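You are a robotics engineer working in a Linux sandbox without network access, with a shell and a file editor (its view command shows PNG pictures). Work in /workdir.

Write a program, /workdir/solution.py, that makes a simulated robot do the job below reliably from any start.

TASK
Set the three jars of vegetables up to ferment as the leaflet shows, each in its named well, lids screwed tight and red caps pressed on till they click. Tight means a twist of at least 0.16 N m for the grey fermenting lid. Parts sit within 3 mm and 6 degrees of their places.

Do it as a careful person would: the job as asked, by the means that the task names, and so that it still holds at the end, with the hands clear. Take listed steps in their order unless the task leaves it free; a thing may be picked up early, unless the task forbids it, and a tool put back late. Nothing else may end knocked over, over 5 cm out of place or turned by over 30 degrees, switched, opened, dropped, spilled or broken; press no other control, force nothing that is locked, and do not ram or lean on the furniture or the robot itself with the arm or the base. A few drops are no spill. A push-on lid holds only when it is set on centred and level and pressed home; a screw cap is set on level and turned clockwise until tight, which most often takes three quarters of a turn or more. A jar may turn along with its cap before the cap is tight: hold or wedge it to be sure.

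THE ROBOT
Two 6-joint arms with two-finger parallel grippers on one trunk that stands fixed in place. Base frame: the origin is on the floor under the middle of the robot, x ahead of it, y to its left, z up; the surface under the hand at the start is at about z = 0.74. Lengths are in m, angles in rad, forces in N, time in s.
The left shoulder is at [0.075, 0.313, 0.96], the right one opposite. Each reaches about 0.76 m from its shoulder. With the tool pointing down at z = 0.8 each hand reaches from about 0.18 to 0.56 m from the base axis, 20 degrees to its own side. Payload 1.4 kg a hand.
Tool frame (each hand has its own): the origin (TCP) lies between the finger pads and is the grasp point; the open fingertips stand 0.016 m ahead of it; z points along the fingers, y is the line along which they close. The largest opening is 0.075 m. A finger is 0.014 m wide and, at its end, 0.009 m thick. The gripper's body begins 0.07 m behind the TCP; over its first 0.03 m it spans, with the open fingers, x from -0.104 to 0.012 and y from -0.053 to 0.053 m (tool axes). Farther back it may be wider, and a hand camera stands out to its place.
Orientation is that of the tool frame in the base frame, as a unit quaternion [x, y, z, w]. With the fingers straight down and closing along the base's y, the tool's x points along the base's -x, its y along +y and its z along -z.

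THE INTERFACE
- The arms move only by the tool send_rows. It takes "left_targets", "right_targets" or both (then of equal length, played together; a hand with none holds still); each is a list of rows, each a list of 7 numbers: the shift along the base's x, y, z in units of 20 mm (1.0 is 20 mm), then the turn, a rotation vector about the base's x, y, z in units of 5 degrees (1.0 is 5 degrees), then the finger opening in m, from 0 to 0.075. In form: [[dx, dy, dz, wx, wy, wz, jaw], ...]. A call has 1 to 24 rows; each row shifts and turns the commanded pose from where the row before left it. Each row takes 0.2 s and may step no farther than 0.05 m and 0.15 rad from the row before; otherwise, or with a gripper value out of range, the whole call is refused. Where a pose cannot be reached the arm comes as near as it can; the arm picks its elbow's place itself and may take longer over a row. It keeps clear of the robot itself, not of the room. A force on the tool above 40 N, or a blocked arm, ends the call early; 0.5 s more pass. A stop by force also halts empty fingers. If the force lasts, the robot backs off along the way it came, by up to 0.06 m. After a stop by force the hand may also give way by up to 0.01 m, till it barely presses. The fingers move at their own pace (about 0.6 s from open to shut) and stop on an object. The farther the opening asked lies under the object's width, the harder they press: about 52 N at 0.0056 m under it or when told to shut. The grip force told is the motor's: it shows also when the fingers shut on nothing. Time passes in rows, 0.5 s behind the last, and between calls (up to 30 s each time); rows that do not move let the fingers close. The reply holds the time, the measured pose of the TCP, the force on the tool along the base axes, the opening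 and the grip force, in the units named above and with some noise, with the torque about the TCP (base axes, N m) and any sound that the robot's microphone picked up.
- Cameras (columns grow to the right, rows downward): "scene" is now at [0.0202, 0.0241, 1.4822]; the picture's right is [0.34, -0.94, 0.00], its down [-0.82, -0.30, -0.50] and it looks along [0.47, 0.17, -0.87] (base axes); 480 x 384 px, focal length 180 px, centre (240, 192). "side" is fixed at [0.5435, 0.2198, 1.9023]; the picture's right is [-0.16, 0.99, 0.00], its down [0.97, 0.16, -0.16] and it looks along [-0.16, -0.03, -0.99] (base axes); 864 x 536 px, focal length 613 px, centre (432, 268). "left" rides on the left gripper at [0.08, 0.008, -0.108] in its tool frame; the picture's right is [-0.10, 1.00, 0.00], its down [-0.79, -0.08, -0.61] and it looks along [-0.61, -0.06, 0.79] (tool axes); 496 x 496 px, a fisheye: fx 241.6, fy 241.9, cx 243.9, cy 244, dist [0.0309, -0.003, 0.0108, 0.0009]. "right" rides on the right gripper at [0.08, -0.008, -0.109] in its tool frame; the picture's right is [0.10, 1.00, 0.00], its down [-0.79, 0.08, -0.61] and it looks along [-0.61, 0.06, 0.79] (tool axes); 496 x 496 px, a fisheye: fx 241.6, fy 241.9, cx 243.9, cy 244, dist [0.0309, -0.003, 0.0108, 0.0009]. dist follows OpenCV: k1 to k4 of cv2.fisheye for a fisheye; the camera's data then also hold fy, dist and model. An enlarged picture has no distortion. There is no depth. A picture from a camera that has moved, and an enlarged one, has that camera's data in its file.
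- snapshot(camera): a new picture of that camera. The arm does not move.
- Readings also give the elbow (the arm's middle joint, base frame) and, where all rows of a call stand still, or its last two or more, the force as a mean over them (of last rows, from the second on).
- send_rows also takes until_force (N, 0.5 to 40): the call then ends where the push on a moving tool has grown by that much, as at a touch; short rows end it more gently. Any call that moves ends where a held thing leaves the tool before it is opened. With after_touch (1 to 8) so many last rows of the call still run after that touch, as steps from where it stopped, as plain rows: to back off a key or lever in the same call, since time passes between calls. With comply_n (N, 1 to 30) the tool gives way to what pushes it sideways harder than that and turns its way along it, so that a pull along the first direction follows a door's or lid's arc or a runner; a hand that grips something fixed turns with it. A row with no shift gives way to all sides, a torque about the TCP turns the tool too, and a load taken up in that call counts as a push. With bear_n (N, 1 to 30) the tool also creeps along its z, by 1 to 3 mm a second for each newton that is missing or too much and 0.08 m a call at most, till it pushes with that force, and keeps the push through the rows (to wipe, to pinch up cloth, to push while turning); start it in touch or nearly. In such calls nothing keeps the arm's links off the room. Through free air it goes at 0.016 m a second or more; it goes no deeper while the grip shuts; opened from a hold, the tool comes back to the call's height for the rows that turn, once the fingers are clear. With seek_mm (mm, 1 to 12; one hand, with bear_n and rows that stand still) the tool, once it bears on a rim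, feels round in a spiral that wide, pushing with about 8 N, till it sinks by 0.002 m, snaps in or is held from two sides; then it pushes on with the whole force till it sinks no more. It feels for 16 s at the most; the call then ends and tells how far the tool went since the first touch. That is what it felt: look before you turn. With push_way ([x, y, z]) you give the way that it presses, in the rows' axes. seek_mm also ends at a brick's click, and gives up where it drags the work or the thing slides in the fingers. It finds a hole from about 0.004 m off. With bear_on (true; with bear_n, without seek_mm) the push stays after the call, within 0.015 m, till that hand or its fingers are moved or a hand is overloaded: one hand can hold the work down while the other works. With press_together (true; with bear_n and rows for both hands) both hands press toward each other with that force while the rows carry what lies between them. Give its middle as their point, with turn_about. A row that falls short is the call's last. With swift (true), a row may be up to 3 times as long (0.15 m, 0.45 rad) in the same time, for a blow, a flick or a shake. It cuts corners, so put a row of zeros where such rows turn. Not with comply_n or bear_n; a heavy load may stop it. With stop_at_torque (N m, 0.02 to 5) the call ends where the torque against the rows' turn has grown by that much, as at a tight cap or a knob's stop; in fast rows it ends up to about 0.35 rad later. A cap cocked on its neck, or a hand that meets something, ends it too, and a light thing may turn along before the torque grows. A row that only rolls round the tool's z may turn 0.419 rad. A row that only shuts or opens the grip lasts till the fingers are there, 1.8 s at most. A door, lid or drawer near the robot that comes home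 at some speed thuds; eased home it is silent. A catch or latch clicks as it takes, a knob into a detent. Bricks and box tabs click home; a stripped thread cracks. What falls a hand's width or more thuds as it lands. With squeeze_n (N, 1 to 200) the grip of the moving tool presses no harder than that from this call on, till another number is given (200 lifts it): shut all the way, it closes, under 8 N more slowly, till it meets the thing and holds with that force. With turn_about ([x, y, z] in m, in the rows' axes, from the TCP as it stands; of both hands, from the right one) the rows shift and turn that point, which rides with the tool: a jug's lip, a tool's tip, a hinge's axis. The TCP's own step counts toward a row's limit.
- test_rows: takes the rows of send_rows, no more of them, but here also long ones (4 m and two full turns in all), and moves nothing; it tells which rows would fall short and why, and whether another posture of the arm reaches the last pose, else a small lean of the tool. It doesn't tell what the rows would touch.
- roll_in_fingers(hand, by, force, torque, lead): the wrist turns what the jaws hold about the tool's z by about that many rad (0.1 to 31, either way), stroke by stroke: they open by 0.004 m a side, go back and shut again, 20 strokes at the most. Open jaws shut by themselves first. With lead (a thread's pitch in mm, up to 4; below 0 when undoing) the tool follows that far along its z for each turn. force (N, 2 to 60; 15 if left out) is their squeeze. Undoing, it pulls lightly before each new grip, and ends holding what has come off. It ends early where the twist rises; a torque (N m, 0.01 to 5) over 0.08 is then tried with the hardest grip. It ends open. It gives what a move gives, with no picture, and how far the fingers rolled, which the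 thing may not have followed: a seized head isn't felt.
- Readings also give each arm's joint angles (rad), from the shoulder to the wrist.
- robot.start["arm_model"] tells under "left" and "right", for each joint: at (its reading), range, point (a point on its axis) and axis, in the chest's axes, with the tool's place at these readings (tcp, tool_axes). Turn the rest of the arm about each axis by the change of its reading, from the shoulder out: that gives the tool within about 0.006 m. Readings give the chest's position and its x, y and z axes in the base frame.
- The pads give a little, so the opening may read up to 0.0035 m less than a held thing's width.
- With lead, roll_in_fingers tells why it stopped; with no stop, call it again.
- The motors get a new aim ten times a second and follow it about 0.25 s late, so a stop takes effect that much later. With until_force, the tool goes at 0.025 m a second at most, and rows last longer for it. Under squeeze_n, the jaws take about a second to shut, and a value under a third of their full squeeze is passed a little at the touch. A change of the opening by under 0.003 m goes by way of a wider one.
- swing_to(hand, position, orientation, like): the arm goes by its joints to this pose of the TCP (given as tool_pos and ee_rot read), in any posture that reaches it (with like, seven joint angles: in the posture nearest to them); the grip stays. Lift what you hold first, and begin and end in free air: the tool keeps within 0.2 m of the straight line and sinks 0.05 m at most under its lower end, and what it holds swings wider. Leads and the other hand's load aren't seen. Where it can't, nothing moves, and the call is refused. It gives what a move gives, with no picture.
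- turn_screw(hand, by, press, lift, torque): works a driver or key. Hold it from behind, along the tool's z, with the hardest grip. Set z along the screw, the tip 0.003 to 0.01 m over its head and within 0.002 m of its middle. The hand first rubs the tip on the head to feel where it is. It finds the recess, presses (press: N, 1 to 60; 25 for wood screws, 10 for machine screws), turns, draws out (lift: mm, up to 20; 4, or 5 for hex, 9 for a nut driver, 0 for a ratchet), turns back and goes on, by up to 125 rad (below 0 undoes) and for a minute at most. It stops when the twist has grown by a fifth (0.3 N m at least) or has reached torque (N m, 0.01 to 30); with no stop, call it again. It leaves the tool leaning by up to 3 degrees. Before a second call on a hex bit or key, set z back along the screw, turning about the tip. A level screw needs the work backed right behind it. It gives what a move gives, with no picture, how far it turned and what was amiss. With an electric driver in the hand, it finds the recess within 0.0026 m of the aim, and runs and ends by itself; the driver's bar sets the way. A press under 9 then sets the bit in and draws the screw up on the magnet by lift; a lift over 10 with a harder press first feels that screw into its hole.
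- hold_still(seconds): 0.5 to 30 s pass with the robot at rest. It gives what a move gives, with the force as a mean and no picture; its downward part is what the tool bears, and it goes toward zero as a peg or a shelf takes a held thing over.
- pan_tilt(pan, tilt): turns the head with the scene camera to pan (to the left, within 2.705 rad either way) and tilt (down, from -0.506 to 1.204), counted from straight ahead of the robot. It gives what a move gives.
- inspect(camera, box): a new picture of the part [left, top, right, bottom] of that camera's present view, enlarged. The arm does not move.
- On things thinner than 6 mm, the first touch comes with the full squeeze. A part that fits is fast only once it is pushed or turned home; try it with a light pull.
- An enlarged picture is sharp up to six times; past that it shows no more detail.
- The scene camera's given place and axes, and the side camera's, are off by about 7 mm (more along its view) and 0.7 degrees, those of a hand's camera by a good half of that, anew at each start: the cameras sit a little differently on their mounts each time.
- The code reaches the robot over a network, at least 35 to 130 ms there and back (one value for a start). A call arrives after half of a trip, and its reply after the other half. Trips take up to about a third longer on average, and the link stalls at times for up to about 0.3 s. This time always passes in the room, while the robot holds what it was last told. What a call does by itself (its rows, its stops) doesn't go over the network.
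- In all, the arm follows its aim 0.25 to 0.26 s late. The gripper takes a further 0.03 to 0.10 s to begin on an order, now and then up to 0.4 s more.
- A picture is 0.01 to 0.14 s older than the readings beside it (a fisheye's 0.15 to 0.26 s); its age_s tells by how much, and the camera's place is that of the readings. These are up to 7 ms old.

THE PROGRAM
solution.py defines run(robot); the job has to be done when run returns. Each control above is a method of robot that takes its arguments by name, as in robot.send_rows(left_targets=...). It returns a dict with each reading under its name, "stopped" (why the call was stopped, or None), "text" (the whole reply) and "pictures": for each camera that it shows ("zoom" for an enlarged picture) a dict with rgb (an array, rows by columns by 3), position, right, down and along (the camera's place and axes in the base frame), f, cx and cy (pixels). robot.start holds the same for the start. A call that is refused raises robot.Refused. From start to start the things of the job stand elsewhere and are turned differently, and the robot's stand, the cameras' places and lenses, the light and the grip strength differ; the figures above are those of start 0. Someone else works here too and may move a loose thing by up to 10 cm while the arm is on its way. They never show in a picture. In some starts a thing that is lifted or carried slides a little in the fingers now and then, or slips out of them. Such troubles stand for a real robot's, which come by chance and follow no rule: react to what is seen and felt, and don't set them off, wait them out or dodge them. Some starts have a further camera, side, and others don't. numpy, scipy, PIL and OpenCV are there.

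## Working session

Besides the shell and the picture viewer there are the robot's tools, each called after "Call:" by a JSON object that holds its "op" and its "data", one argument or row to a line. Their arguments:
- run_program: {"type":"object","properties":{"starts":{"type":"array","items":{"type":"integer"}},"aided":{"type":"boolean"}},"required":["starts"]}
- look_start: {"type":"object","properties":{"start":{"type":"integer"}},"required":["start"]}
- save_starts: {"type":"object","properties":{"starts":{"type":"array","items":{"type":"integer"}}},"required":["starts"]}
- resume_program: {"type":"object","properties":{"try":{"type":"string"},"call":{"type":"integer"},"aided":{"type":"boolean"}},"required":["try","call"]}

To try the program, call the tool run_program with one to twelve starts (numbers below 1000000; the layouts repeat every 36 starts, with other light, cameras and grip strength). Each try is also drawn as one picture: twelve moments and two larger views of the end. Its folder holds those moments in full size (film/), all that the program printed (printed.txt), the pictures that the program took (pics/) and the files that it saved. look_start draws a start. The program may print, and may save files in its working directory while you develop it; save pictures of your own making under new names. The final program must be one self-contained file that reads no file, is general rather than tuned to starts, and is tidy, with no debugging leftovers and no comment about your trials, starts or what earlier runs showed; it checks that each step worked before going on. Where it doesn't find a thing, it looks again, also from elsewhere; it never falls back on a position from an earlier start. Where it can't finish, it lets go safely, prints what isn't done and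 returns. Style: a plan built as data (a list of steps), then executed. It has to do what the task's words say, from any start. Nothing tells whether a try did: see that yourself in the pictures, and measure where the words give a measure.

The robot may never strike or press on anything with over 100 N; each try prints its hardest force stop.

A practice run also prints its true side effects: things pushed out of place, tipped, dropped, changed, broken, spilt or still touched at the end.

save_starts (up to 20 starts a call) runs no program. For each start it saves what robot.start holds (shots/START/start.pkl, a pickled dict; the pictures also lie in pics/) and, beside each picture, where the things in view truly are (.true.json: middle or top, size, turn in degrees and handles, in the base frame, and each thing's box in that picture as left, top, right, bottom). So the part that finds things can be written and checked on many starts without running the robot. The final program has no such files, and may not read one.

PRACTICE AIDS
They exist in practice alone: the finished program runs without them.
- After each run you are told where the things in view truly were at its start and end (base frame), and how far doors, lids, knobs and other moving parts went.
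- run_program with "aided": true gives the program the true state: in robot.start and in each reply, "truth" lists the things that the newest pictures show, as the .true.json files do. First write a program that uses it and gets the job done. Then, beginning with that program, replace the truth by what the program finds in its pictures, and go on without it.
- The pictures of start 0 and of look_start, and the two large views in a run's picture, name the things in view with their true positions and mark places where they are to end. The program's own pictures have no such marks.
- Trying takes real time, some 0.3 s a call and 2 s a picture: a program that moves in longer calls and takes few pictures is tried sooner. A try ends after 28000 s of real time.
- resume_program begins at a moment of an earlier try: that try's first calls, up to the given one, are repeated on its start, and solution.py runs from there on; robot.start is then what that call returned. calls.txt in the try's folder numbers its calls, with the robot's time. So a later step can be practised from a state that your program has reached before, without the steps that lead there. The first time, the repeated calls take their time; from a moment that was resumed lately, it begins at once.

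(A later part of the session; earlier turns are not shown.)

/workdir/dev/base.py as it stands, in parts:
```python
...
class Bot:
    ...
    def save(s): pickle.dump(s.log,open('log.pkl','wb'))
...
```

Call:
{"op": "run_program", "data": {
  "starts": [690,644,645,646,647,649,650,651,652,653,654],
  "aided": false
}}

```text
start 690: the program ran to its end; ended at 1141 s after 680 calls; force stops 0; side effects: none; picture: runs/060_start690/film.png
truly, at the start (base frame, m): fermenting jar stand middle [0.442, 0.196, 0.754], turned -85.0 degrees; kraut jar middle [0.419, 0.572, 0.792], turned 98.0 degrees; stoneware weight middle [0.567, 0.438, 0.755], turned 56.0 degrees; clear airlock middle [0.407, -0.016, 0.774], turned 74.0 degrees; yellow airlock float middle [0.661, -0.096, 0.755], turned -124.0 degrees; beet jar middle [0.419, 0.445, 0.792], turned -113.0 degrees; stoneware weight middle [0.647, 0.553, 0.755], turned -56.0 degrees; clear airlock middle [0.474, -0.171, 0.774], turned 66.0 degrees; yellow airlock float middle [0.367, -0.213, 0.755], turned 136.0 degrees; carrot jar middle [0.531, 0.541, 0.792], turned 34.0 degrees; stoneware weight middle [0.332, 0.628, 0.755], turned -96.0 degrees; clear airlock middle [0.49, 0.003, 0.774], turned 8.0 degrees; yellow airlock float middle [0.404, -0.161, 0.755], turned 1.0 degrees; grey fermenting lid middle [0.574, 0.323, 0.754], turned -68.0 degrees; red airlock cap middle [0.31, 0.136, 0.746], turned -46.0 degrees; grey fermenting lid middle [0.579, 0.161, 0.754], turned 19.0 degrees
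truly, at the end (base frame, m): fermenting jar stand middle [0.442, 0.196, 0.754], turned -85.0 degrees; kraut jar middle [0.434, 0.295, 0.802], turned -40.0 degrees; stoneware weight middle [0.441, 0.195, 0.837], turned -79.0 degrees; clear airlock middle [0.433, 0.295, 0.889], turned 115.0 degrees; yellow airlock float middle [0.45, 0.097, 0.895], turned -96.0 degrees; beet jar middle [0.44, 0.195, 0.802], turned 114.0 degrees; stoneware weight middle [0.449, 0.097, 0.837], turned 153.0 degrees; clear airlock middle [0.45, 0.097, 0.889], turned 93.0 degrees; yellow airlock float middle [0.44, 0.195, 0.895], turned 177.0 degrees; carrot jar middle [0.45, 0.097, 0.802], turned -120.0 degrees; stoneware weight middle [0.434, 0.295, 0.837], turned 113.0 degrees; clear airlock middle [0.44, 0.195, 0.889], turned 27.0 degrees; yellow airlock float middle [0.434, 0.295, 0.895], turned 53.0 degrees; grey fermenting lid middle [0.434, 0.295, 0.856], turned -156.0 degrees; red airlock cap middle [0.44, 0.195, 0.92], turned -29.0 degrees; grey fermenting lid middle [0.44, 0.195, 0.856], turned -51.0 degrees
weight for the carrot: the weight sits 1.5 mm aside, 0.1 mm high and leans 1 degrees
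All three jars are set up.

start 644: the program ran to its end; ended at 1333 s after 789 calls; force stops 1, the hardest at 45 N; side effects: none; picture: runs/060_start644/film.png
truly, at the start (base frame, m): fermenting jar stand middle [0.345, 0.018, 0.754], turned 80.0 degrees; kraut jar middle [0.435, 0.427, 0.792], turned 142.0 degrees; stoneware weight middle [0.322, 0.265, 0.755], turned 1.0 degrees; clear airlock middle [0.455, -0.149, 0.774], turned 27.0 degrees; yellow airlock float middle [0.652, -0.31, 0.755], turned 0.0 degrees; beet jar middle [0.461, 0.303, 0.792], turned -27.0 degrees; stoneware weight middle [0.435, 0.562, 0.755], turned 164.0 degrees; clear airlock middle [0.389, -0.238, 0.774], turned -120.0 degrees; yellow airlock float middle [0.284, -0.434, 0.755], turned 52.0 degrees; carrot jar middle [0.315, 0.552, 0.792], turned -36.0 degrees; stoneware weight middle [0.294, 0.372, 0.755], turned -22.0 degrees; clear airlock middle [0.699, -0.226, 0.774], turned 169.0 degrees; yellow airlock float middle [0.312, -0.192, 0.755], turned -11.0 degrees; grey fermenting lid middle [0.473, 0.204, 0.754], turned 85.0 degrees; red airlock cap middle [0.339, -0.374, 0.746], turned 62.0 degrees; grey fermenting lid middle [0.485, 0.064, 0.754], turned 168.0 degrees
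truly, at the end (base frame, m): fermenting jar stand middle [0.345, 0.017, 0.754], turned 80.0 degrees; kraut jar middle [0.326, -0.083, 0.802], turned -85.0 degrees; stoneware weight middle [0.327, -0.083, 0.837], turned 160.0 degrees; clear airlock middle [0.344, 0.018, 0.889], turned 55.0 degrees; yellow airlock float middle [0.362, 0.114, 0.895], turned 55.0 degrees; beet jar middle [0.344, 0.019, 0.802], turned 107.0 degrees; stoneware weight middle [0.343, 0.019, 0.837], turned -92.0 degrees; clear airlock middle [0.326, -0.083, 0.889], turned -90.0 degrees; yellow airlock float middle [0.345, 0.019, 0.895], turned 148.0 degrees; carrot jar middle [0.36, 0.115, 0.802], turned 176.0 degrees; clear airlock middle [0.36, 0.115, 0.889], turned -159.0 degrees; yellow airlock float middle [0.328, -0.082, 0.895], turned 5.0 degrees; grey fermenting lid middle [0.326, -0.083, 0.856], turned -110.0 degrees; red airlock cap middle [0.344, 0.018, 0.92], turned 120.0 degrees; grey fermenting lid middle [0.344, 0.019, 0.856], turned 6.0 degrees; red airlock cap middle [0.36, 0.115, 0.92], turned 55.0 degrees
jar for the beet: the left arm was stopped: stopped in row 5 (left hand): the force on the tool passed its limit at 45 N (the readings are from after the stop); the commanded pose is now the measured one
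jar for the beet: the left arm did not get where it should
jar for the beet: the jar does not stay where it was set
jar for the beet: the jar is not where it was
jar for the beet: the jar does not rest as it seemed to
All three jars are set up.

start 645: the program ran to its end; ended at 1133 s after 681 calls; force stops 0; side effects: none; picture: runs/060_start645/film.png
truly, at the start (base frame, m): fermenting jar stand middle [0.369, 0.099, 0.754], turned -91.0 degrees; kraut jar middle [0.441, 0.438, 0.792], turned 89.0 degrees; stoneware weight middle [0.418, 0.57, 0.755], turned 59.0 degrees; clear airlock middle [0.275, -0.003, 0.774], turned -165.0 degrees; yellow airlock float middle [0.374, -0.288, 0.755], turned -84.0 degrees; beet jar middle [0.319, 0.454, 0.792], turned -110.0 degrees; stoneware weight middle [0.473, 0.289, 0.755], turned 101.0 degrees; clear airlock middle [0.438, -0.231, 0.774], turned -39.0 degrees; yellow airlock float middle [0.623, -0.264, 0.755], turned 56.0 degrees; carrot jar middle [0.566, 0.364, 0.792], turned -78.0 degrees; stoneware weight middle [0.278, 0.288, 0.755], turned -157.0 degrees; clear airlock middle [0.703, -0.253, 0.774], turned -36.0 degrees; yellow airlock float middle [0.388, -0.11, 0.755], turned -95.0 degrees; grey fermenting lid middle [0.382, 0.319, 0.754], turned -55.0 degrees; red airlock cap middle [0.305, -0.106, 0.746], turned 157.0 degrees; grey fermenting lid middle [0.479, 0.111, 0.754], turned -109.0 degrees
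truly, at the end (base frame, m): fermenting jar stand middle [0.369, 0.099, 0.754], turned -91.0 degrees; kraut jar middle [0.371, 0.198, 0.802], turned -72.0 degrees; stoneware weight middle [0.37, 0.099, 0.837], turned -63.0 degrees; clear airlock middle [0.371, 0.198, 0.889], turned -68.0 degrees; yellow airlock float middle [0.367, 0.0, 0.895], turned -40.0 degrees; beet jar middle [0.369, 0.098, 0.802], turned 134.0 degrees; stoneware weight middle [0.372, 0.198, 0.837], turned -38.0 degrees; clear airlock middle [0.368, 0.098, 0.889], turned -4.0 degrees; yellow airlock float middle [0.369, 0.098, 0.895], turned 105.0 degrees; carrot jar middle [0.366, 0.0, 0.802], turned 57.0 degrees; stoneware weight middle [0.367, 0.0, 0.837], turned 33.0 degrees; clear airlock middle [0.366, 0.0, 0.889], turned 4.0 degrees; yellow airlock float middle [0.371, 0.198, 0.895], turned -69.0 degrees; grey fermenting lid middle [0.371, 0.198, 0.856], turned 161.0 degrees; red airlock cap middle [0.371, 0.198, 0.92], turned -175.0 degrees; grey fermenting lid middle [0.369, 0.098, 0.856], turned -123.0 degrees
cap for the kraut: the cap is not where it was
cap for the kraut: the cap has shifted
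All three jars are set up.

start 646: the program ran to its end; ended at 1207 s after 719 calls; force stops 0; side effects: none; picture: runs/060_start646/film.png
truly, at the start (base frame, m): fermenting jar stand middle [0.42, 0.215, 0.754], turned -90.0 degrees; kraut jar middle [0.46, 0.65, 0.792], turned -89.0 degrees; stoneware weight middle [0.32, 0.237, 0.755], turned -50.0 degrees; clear airlock middle [0.491, -0.284, 0.774], turned -74.0 degrees; yellow airlock float middle [0.449, -0.237, 0.755], turned -91.0 degrees; beet jar middle [0.527, 0.326, 0.792], turned -13.0 degrees; stoneware weight middle [0.633, 0.647, 0.755], turned 12.0 degrees; clear airlock middle [0.643, -0.054, 0.774], turned -10.0 degrees; yellow airlock float middle [0.329, 0.097, 0.755], turned 156.0 degrees; carrot jar middle [0.587, 0.527, 0.792], turned -148.0 degrees; stoneware weight middle [0.366, 0.471, 0.755], turned -167.0 degrees; clear airlock middle [0.716, -0.139, 0.774], turned 14.0 degrees; yellow airlock float middle [0.442, -0.045, 0.755], turned 107.0 degrees; grey fermenting lid middle [0.453, 0.553, 0.754], turned -171.0 degrees; red airlock cap middle [0.398, -0.124, 0.746], turned 52.0 degrees; grey fermenting lid middle [0.541, 0.191, 0.754], turned -159.0 degrees
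truly, at the end (base frame, m): fermenting jar stand middle [0.42, 0.215, 0.754], turned -90.0 degrees; kraut jar middle [0.42, 0.314, 0.802], turned 123.0 degrees; stoneware weight middle [0.419, 0.213, 0.837], turned -27.0 degrees; clear airlock middle [0.42, 0.314, 0.889], turned 16.0 degrees; yellow airlock float middle [0.423, 0.113, 0.895], turned -52.0 degrees; beet jar middle [0.42, 0.213, 0.802], turned -80.0 degrees; stoneware weight middle [0.422, 0.114, 0.837], turned -99.0 degrees; clear airlock middle [0.42, 0.213, 0.889], turned 28.0 degrees; yellow airlock float middle [0.421, 0.214, 0.895], turned -135.0 degrees; carrot jar middle [0.421, 0.114, 0.802], turned 79.0 degrees; stoneware weight middle [0.419, 0.314, 0.837], turned 55.0 degrees; clear airlock middle [0.422, 0.114, 0.889], turned 61.0 degrees; yellow airlock float middle [0.42, 0.315, 0.895], turned 150.0 degrees; grey fermenting lid middle [0.42, 0.213, 0.856], turned 91.0 degrees; red airlock cap middle [0.42, 0.314, 0.92], turned 105.0 degrees; grey fermenting lid middle [0.421, 0.114, 0.856], turned 165.0 degrees
weight for the kraut: the weight sits 1.4 mm aside, -0.6 mm high and leans 0 degrees
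All three jars are set up.

start 647: the program ran to its end; ended at 1388 s after 827 calls; force stops 0; side effects: none; picture: runs/060_start647/film.png
truly, at the start (base frame, m): fermenting jar stand middle [0.472, 0.27, 0.754], turned 87.0 degrees; kraut jar middle [0.526, 0.593, 0.792], turned -114.0 degrees; stoneware weight middle [0.352, 0.357, 0.755], turned 97.0 degrees; clear airlock middle [0.704, -0.111, 0.774], turned -40.0 degrees; yellow airlock float middle [0.732, -0.034, 0.755], turned 150.0 degrees; beet jar middle [0.64, 0.582, 0.792], turned 3.0 degrees; stoneware weight middle [0.371, 0.681, 0.755], turned 12.0 degrees; clear airlock middle [0.35, -0.074, 0.774], turned 177.0 degrees; yellow airlock float middle [0.494, -0.196, 0.755], turned 175.0 degrees; carrot jar middle [0.345, 0.577, 0.792], turned 69.0 degrees; stoneware weight middle [0.433, 0.542, 0.755], turned -170.0 degrees; clear airlock middle [0.439, -0.126, 0.774], turned 32.0 degrees; yellow airlock float middle [0.56, 0.065, 0.755], turned 65.0 degrees; grey fermenting lid middle [0.586, 0.302, 0.754], turned -65.0 degrees; red airlock cap middle [0.364, 0.029, 0.746], turned 86.0 degrees; grey fermenting lid middle [0.587, 0.192, 0.754], turned -61.0 degrees
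truly, at the end (base frame, m): fermenting jar stand middle [0.472, 0.27, 0.754], turned 87.0 degrees; kraut jar middle [0.465, 0.168, 0.802], turned -4.0 degrees; stoneware weight middle [0.473, 0.268, 0.837], turned 34.0 degrees; clear airlock middle [0.479, 0.368, 0.889], turned 22.0 degrees; yellow airlock float middle [0.479, 0.369, 0.895], turned -179.0 degrees; beet jar middle [0.473, 0.268, 0.802], turned -74.0 degrees; stoneware weight middle [0.48, 0.367, 0.837], turned 159.0 degrees; clear airlock middle [0.465, 0.169, 0.889], turned -149.0 degrees; yellow airlock float middle [0.473, 0.269, 0.895], turned -118.0 degrees; carrot jar middle [0.479, 0.368, 0.802], turned -139.0 degrees; stoneware weight middle [0.465, 0.167, 0.837], turned -60.0 degrees; clear airlock middle [0.473, 0.268, 0.889], turned 76.0 degrees; yellow airlock float middle [0.466, 0.17, 0.895], turned 64.0 degrees; grey fermenting lid middle [0.473, 0.268, 0.856], turned -160.0 degrees; red airlock cap middle [0.465, 0.169, 0.92], turned 111.0 degrees; grey fermenting lid middle [0.479, 0.368, 0.856], turned -168.0 degrees
jar for the kraut: the jar is not where it was
weight for the kraut: the weight sits 1.4 mm aside, -0.1 mm high and leans 1 degrees
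lid for the carrot: one airlock is not where it was
All three jars are set up.

start 649: the program ran to its end; ended at 1123 s after 681 calls; force stops 0; side effects: none; picture: runs/060_start649/film.png
truly, at the start (base frame, m): fermenting jar stand middle [0.37, 0.265, 0.754], turned -90.0 degrees; kraut jar middle [0.449, 0.627, 0.792], turned 95.0 degrees; stoneware weight middle [0.424, 0.702, 0.755], turned -159.0 degrees; clear airlock middle [0.657, -0.016, 0.774], turned -82.0 degrees; yellow airlock float middle [0.49, 0.318, 0.755], turned 17.0 degrees; beet jar middle [0.383, 0.525, 0.792], turned 171.0 degrees; stoneware weight middle [0.291, 0.534, 0.755], turned 131.0 degrees; clear airlock middle [0.4, -0.2, 0.774], turned 3.0 degrees; yellow airlock float middle [0.468, -0.134, 0.755], turned -5.0 degrees; carrot jar middle [0.539, 0.713, 0.792], turned 138.0 degrees; stoneware weight middle [0.348, 0.642, 0.755], turned -25.0 degrees; clear airlock middle [0.342, -0.116, 0.774], turned 47.0 degrees; yellow airlock float middle [0.566, -0.199, 0.755], turned 170.0 degrees; grey fermenting lid middle [0.492, 0.444, 0.754], turned 9.0 degrees; red airlock cap middle [0.469, 0.251, 0.746], turned -18.0 degrees; grey fermenting lid middle [0.601, 0.603, 0.754], turned -46.0 degrees
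truly, at the end (base frame, m): fermenting jar stand middle [0.37, 0.265, 0.754], turned -90.0 degrees; kraut jar middle [0.37, 0.365, 0.802], turned -87.0 degrees; stoneware weight middle [0.369, 0.164, 0.837], turned 29.0 degrees; clear airlock middle [0.369, 0.164, 0.889], turned -67.0 degrees; yellow airlock float middle [0.372, 0.365, 0.895], turned 28.0 degrees; beet jar middle [0.37, 0.264, 0.802], turned 26.0 degrees; stoneware weight middle [0.37, 0.366, 0.837], turned -58.0 degrees; clear airlock middle [0.37, 0.264, 0.889], turned 42.0 degrees; yellow airlock float middle [0.369, 0.264, 0.895], turned 36.0 degrees; carrot jar middle [0.37, 0.164, 0.802], turned 18.0 degrees; stoneware weight middle [0.37, 0.264, 0.837], turned 174.0 degrees; clear airlock middle [0.37, 0.365, 0.889], turned 117.0 degrees; yellow airlock float middle [0.37, 0.164, 0.895], turned -140.0 degrees; grey fermenting lid middle [0.37, 0.365, 0.856], turned -135.0 degrees; red airlock cap middle [0.37, 0.264, 0.92], turned 42.0 degrees; grey fermenting lid middle [0.37, 0.164, 0.856], turned 156.0 degrees
jar for the carrot: the jar is not where it was
All three jars are set up.

start 650: the program ran to its end; ended at 1075 s after 632 calls; force stops 0; side effects: none; picture: runs/060_start650/film.png
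truly, at the start (base frame, m): fermenting jar stand middle [0.317, 0.197, 0.754], turned -92.0 degrees; kraut jar middle [0.445, 0.501, 0.792], turned -134.0 degrees; stoneware weight middle [0.418, 0.619, 0.755], turned -17.0 degrees; clear airlock middle [0.561, -0.223, 0.774], turned 111.0 degrees; yellow airlock float middle [0.234, 0.207, 0.755], turned -167.0 degrees; beet jar middle [0.533, 0.493, 0.792], turned -176.0 degrees; stoneware weight middle [0.64, 0.567, 0.755], turned 136.0 degrees; clear airlock middle [0.327, -0.274, 0.774], turned 175.0 degrees; yellow airlock float middle [0.409, -0.004, 0.755], turned 115.0 degrees; carrot jar middle [0.257, 0.587, 0.792], turned 81.0 degrees; stoneware weight middle [0.337, 0.424, 0.755], turned 76.0 degrees; clear airlock middle [0.27, -0.191, 0.774], turned -90.0 degrees; yellow airlock float middle [0.26, 0.012, 0.755], turned 112.0 degrees; grey fermenting lid middle [0.449, 0.281, 0.754], turned -73.0 degrees; red airlock cap middle [0.307, -0.063, 0.746], turned -65.0 degrees; grey fermenting lid middle [0.426, 0.195, 0.754], turned 85.0 degrees
truly, at the end (base frame, m): fermenting jar stand middle [0.317, 0.197, 0.754], turned -92.0 degrees; kraut jar middle [0.321, 0.297, 0.802], turned 92.0 degrees; stoneware weight middle [0.317, 0.196, 0.837], turned -134.0 degrees; clear airlock middle [0.317, 0.196, 0.889], turned 166.0 degrees; yellow airlock float middle [0.322, 0.296, 0.895], turned -145.0 degrees; beet jar middle [0.317, 0.196, 0.802], turned 86.0 degrees; stoneware weight middle [0.314, 0.096, 0.837], turned 27.0 degrees; clear airlock middle [0.314, 0.096, 0.889], turned -139.0 degrees; yellow airlock float middle [0.315, 0.096, 0.895], turned 101.0 degrees; carrot jar middle [0.314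, 0.096, 0.802], turned -68.0 degrees; stoneware weight middle [0.32, 0.297, 0.837], turned -63.0 degrees; clear airlock middle [0.32, 0.297, 0.889], turned -23.0 degrees; yellow airlock float middle [0.318, 0.197, 0.895], turned 161.0 degrees; grey fermenting lid middle [0.317, 0.196, 0.856], turned -114.0 degrees; red airlock cap middle [0.317, 0.196, 0.92], turned -32.0 degrees; grey fermenting lid middle [0.314, 0.096, 0.856], turned 70.0 degrees
All three jars are set up.

start 651: the program ran to its end; ended at 1156 s after 667 calls; force stops 0; side effects: none; picture: runs/060_start651/film.png
truly, at the start (base frame, m): fermenting jar stand middle [0.317, 0.125, 0.754], turned -89.0 degrees; kraut jar middle [0.331, 0.601, 0.792], turned 139.0 degrees; stoneware weight middle [0.398, 0.396, 0.755], turned 26.0 degrees; clear airlock middle [0.264, -0.323, 0.774], turned -114.0 degrees; yellow airlock float middle [0.642, -0.121, 0.755], turned -20.0 degrees; beet jar middle [0.283, 0.511, 0.792], turned -2.0 degrees; stoneware weight middle [0.248, 0.35, 0.755], turned -6.0 degrees; clear airlock middle [0.511, -0.363, 0.774], turned 25.0 degrees; yellow airlock float middle [0.591, -0.159, 0.755], turned -63.0 degrees; carrot jar middle [0.607, 0.459, 0.792], turned 26.0 degrees; stoneware weight middle [0.51, 0.545, 0.755], turned 119.0 degrees; clear airlock middle [0.271, -0.217, 0.774], turned -17.0 degrees; yellow airlock float middle [0.539, -0.155, 0.755], turned 67.0 degrees; grey fermenting lid middle [0.486, 0.412, 0.754], turned 8.0 degrees; red airlock cap middle [0.346, -0.075, 0.746], turned 91.0 degrees; grey fermenting lid middle [0.456, 0.125, 0.754], turned 84.0 degrees
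truly, at the end (base frame, m): fermenting jar stand middle [0.317, 0.126, 0.754], turned -89.0 degrees; kraut jar middle [0.316, 0.225, 0.802], turned 22.0 degrees; stoneware weight middle [0.316, 0.225, 0.837], turned -59.0 degrees; clear airlock middle [0.32, 0.024, 0.889], turned -62.0 degrees; yellow airlock float middle [0.319, 0.025, 0.895], turned -30.0 degrees; beet jar middle [0.318, 0.124, 0.802], turned -159.0 degrees; stoneware weight middle [0.322, 0.024, 0.837], turned 162.0 degrees; clear airlock middle [0.318, 0.124, 0.889], turned 92.0 degrees; yellow airlock float middle [0.317, 0.226, 0.895], turned -20.0 degrees; carrot jar middle [0.32, 0.024, 0.802], turned -91.0 degrees; stoneware weight middle [0.319, 0.124, 0.837], turned -22.0 degrees; clear airlock middle [0.316, 0.226, 0.889], turned 33.0 degrees; yellow airlock float middle [0.319, 0.124, 0.895], turned 118.0 degrees; grey fermenting lid middle [0.316, 0.225, 0.856], turned -75.0 degrees; red airlock cap middle [0.318, 0.124, 0.92], turned 94.0 degrees; grey fermenting lid middle [0.318, 0.124, 0.856], turned -4.0 degrees
weight for the carrot: the weight sits 1.4 mm aside, -0.0 mm high and leans 0 degrees
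float for the kraut: the float does not rest as it seemed to
float for the beet: one float is not where it was
All three jars are set up.

start 652: the program ran to its end; ended at 1068 s after 617 calls; force stops 0; side effects: none; picture: runs/060_start652/film.png
truly, at the start (base frame, m): fermenting jar stand middle [0.37, 0.165, 0.754], turned -90.0 degrees; kraut jar middle [0.462, 0.512, 0.792], turned 173.0 degrees; stoneware weight middle [0.372, 0.364, 0.755], turned 78.0 degrees; clear airlock middle [0.529, 0.026, 0.774], turned -43.0 degrees; yellow airlock float middle [0.302, -0.2, 0.755], turned -74.0 degrees; beet jar middle [0.476, 0.401, 0.792], turned 146.0 degrees; stoneware weight middle [0.278, 0.228, 0.755], turned 104.0 degrees; clear airlock middle [0.7, -0.105, 0.774], turned 41.0 degrees; yellow airlock float middle [0.386, -0.285, 0.755], turned -20.0 degrees; carrot jar middle [0.384, 0.607, 0.792], turned 141.0 degrees; stoneware weight middle [0.358, 0.465, 0.755], turned -120.0 degrees; clear airlock middle [0.628, -0.128, 0.774], turned 144.0 degrees; yellow airlock float middle [0.465, -0.188, 0.755], turned 137.0 degrees; grey fermenting lid middle [0.588, 0.46, 0.754], turned -177.0 degrees; red airlock cap middle [0.356, -0.048, 0.746], turned -8.0 degrees; grey fermenting lid middle [0.473, 0.141, 0.754], turned -109.0 degrees
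truly, at the end (base frame, m): fermenting jar stand middle [0.37, 0.165, 0.754], turned -90.0 degrees; kraut jar middle [0.37, 0.265, 0.802], turned 105.0 degrees; stoneware weight middle [0.37, 0.164, 0.837], turned -32.0 degrees; clear airlock middle [0.37, 0.265, 0.889], turned -19.0 degrees; yellow airlock float middle [0.369, 0.265, 0.895], turned -17.0 degrees; beet jar middle [0.37, 0.164, 0.802], turned 33.0 degrees; stoneware weight middle [0.369, 0.064, 0.837], turned 105.0 degrees; clear airlock middle [0.369, 0.065, 0.889], turned 46.0 degrees; yellow airlock float middle [0.368, 0.163, 0.895], turned 35.0 degrees; carrot jar middle [0.369, 0.065, 0.802], turned 15.0 degrees; stoneware weight middle [0.369, 0.265, 0.837], turned 173.0 degrees; clear airlock middle [0.37, 0.163, 0.889], turned -176.0 degrees; yellow airlock float middle [0.369, 0.064, 0.895], turned 172.0 degrees; grey fermenting lid middle [0.369, 0.065, 0.856], turned 78.0 degrees; red airlock cap middle [0.37, 0.265, 0.92], turned 35.0 degrees; grey fermenting lid middle [0.37, 0.164, 0.856], turned -149.0 degrees
jar for the kraut: the jar is not where it was
All three jars are set up.

start 653: the program ran to its end; ended at 1185 s after 674 calls; force stops 0; side effects: none; picture: runs/060_start653/film.png
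truly, at the start (base frame, m): fermenting jar stand middle [0.359, 0.192, 0.754], turned -89.0 degrees; kraut jar middle [0.3, 0.587, 0.792], turned 154.0 degrees; stoneware weight middle [0.293, 0.463, 0.755], turned 65.0 degrees; clear airlock middle [0.395, -0.081, 0.757], turned -98.0 degrees; yellow airlock float middle [0.388, -0.121, 0.755], turned 95.0 degrees; beet jar middle [0.53, 0.641, 0.792], turned 72.0 degrees; stoneware weight middle [0.371, 0.685, 0.755], turned -158.0 degrees; clear airlock middle [0.407, -0.272, 0.774], turned 39.0 degrees; yellow airlock float middle [0.248, -0.121, 0.755], turned 175.0 degrees; carrot jar middle [0.412, 0.533, 0.792], turned 104.0 degrees; stoneware weight middle [0.292, 0.388, 0.755], turned -153.0 degrees; clear airlock middle [0.311, -0.171, 0.774], turned -158.0 degrees; yellow airlock float middle [0.517, -0.267, 0.755], turned 55.0 degrees; grey fermenting lid middle [0.413, 0.41, 0.754], turned -54.0 degrees; red airlock cap middle [0.262, 0.056, 0.746], turned -11.0 degrees; grey fermenting lid middle [0.479, 0.192, 0.754], turned 34.0 degrees
truly, at the end (base frame, m): fermenting jar stand middle [0.359, 0.192, 0.754], turned -89.0 degrees; kraut jar middle [0.357, 0.291, 0.802], turned 23.0 degrees; stoneware weight middle [0.36, 0.191, 0.837], turned -72.0 degrees; clear airlock middle [0.361, 0.092, 0.889], turned -137.0 degrees; yellow airlock float middle [0.359, 0.193, 0.895], turned 126.0 degrees; beet jar middle [0.36, 0.192, 0.802], turned -45.0 degrees; stoneware weight middle [0.359, 0.29, 0.837], turned 77.0 degrees; clear airlock middle [0.36, 0.192, 0.889], turned 120.0 degrees; yellow airlock float middle [0.358, 0.29, 0.895], turned -113.0 degrees; carrot jar middle [0.361, 0.092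, 0.802], turned -64.0 degrees; stoneware weight middle [0.361, 0.091, 0.837], turned 32.0 degrees; clear airlock middle [0.357, 0.291, 0.889], turned -99.0 degrees; yellow airlock float middle [0.362, 0.093, 0.895], turned 102.0 degrees; grey fermenting lid middle [0.357, 0.291, 0.856], turned -150.0 degrees; red airlock cap middle [0.357, 0.291, 0.92], turned 52.0 degrees; grey fermenting lid middle [0.361, 0.092, 0.856], turned -44.0 degrees
All three jars are set up.

start 654: the program ran to its end; ended at 1139 s after 685 calls; force stops 0; side effects: none; picture: runs/060_start654/film.png
truly, at the start (base frame, m): fermenting jar stand middle [0.442, 0.196, 0.754], turned -85.0 degrees; kraut jar middle [0.42, 0.572, 0.792], turned 98.0 degrees; stoneware weight middle [0.567, 0.438, 0.755], turned 56.0 degrees; clear airlock middle [0.407, -0.016, 0.774], turned 74.0 degrees; yellow airlock float middle [0.661, -0.096, 0.755], turned -124.0 degrees; beet jar middle [0.42, 0.444, 0.792], turned -113.0 degrees; stoneware weight middle [0.647, 0.553, 0.755], turned -56.0 degrees; clear airlock middle [0.474, -0.171, 0.774], turned 66.0 degrees; yellow airlock float middle [0.367, -0.213, 0.755], turned 136.0 degrees; carrot jar middle [0.531, 0.541, 0.792], turned 34.0 degrees; stoneware weight middle [0.333, 0.628, 0.755], turned -96.0 degrees; clear airlock middle [0.49, 0.002, 0.774], turned 8.0 degrees; yellow airlock float middle [0.404, -0.161, 0.755], turned 1.0 degrees; grey fermenting lid middle [0.575, 0.322, 0.754], turned -68.0 degrees; red airlock cap middle [0.31, 0.136, 0.746], turned -46.0 degrees; grey fermenting lid middle [0.58, 0.161, 0.754], turned 19.0 degrees
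truly, at the end (base frame, m): fermenting jar stand middle [0.442, 0.196, 0.754], turned -85.0 degrees; kraut jar middle [0.435, 0.294, 0.802], turned 10.0 degrees; stoneware weight middle [0.44, 0.193, 0.837], turned -60.0 degrees; clear airlock middle [0.435, 0.294, 0.889], turned 116.0 degrees; yellow airlock float middle [0.451, 0.096, 0.895], turned -98.0 degrees; beet jar middle [0.44, 0.195, 0.802], turned 125.0 degrees; stoneware weight middle [0.45, 0.097, 0.837], turned -132.0 degrees; clear airlock middle [0.45, 0.097, 0.889], turned 92.0 degrees; yellow airlock float middle [0.44, 0.196, 0.895], turned 179.0 degrees; carrot jar middle [0.451, 0.097, 0.802], turned -47.0 degrees; stoneware weight middle [0.434, 0.295, 0.837], turned 163.0 degrees; clear airlock middle [0.44, 0.195, 0.889], turned 27.0 degrees; yellow airlock float middle [0.433, 0.293, 0.895], turned 53.0 degrees; grey fermenting lid middle [0.435, 0.294, 0.856], turned -105.0 degrees; red airlock cap middle [0.44, 0.195, 0.92], turned -28.0 degrees; grey fermenting lid middle [0.44, 0.195, 0.856], turned -52.0 degrees
lid for the beet: one airlock is not where it was
All three jars are set up.
```

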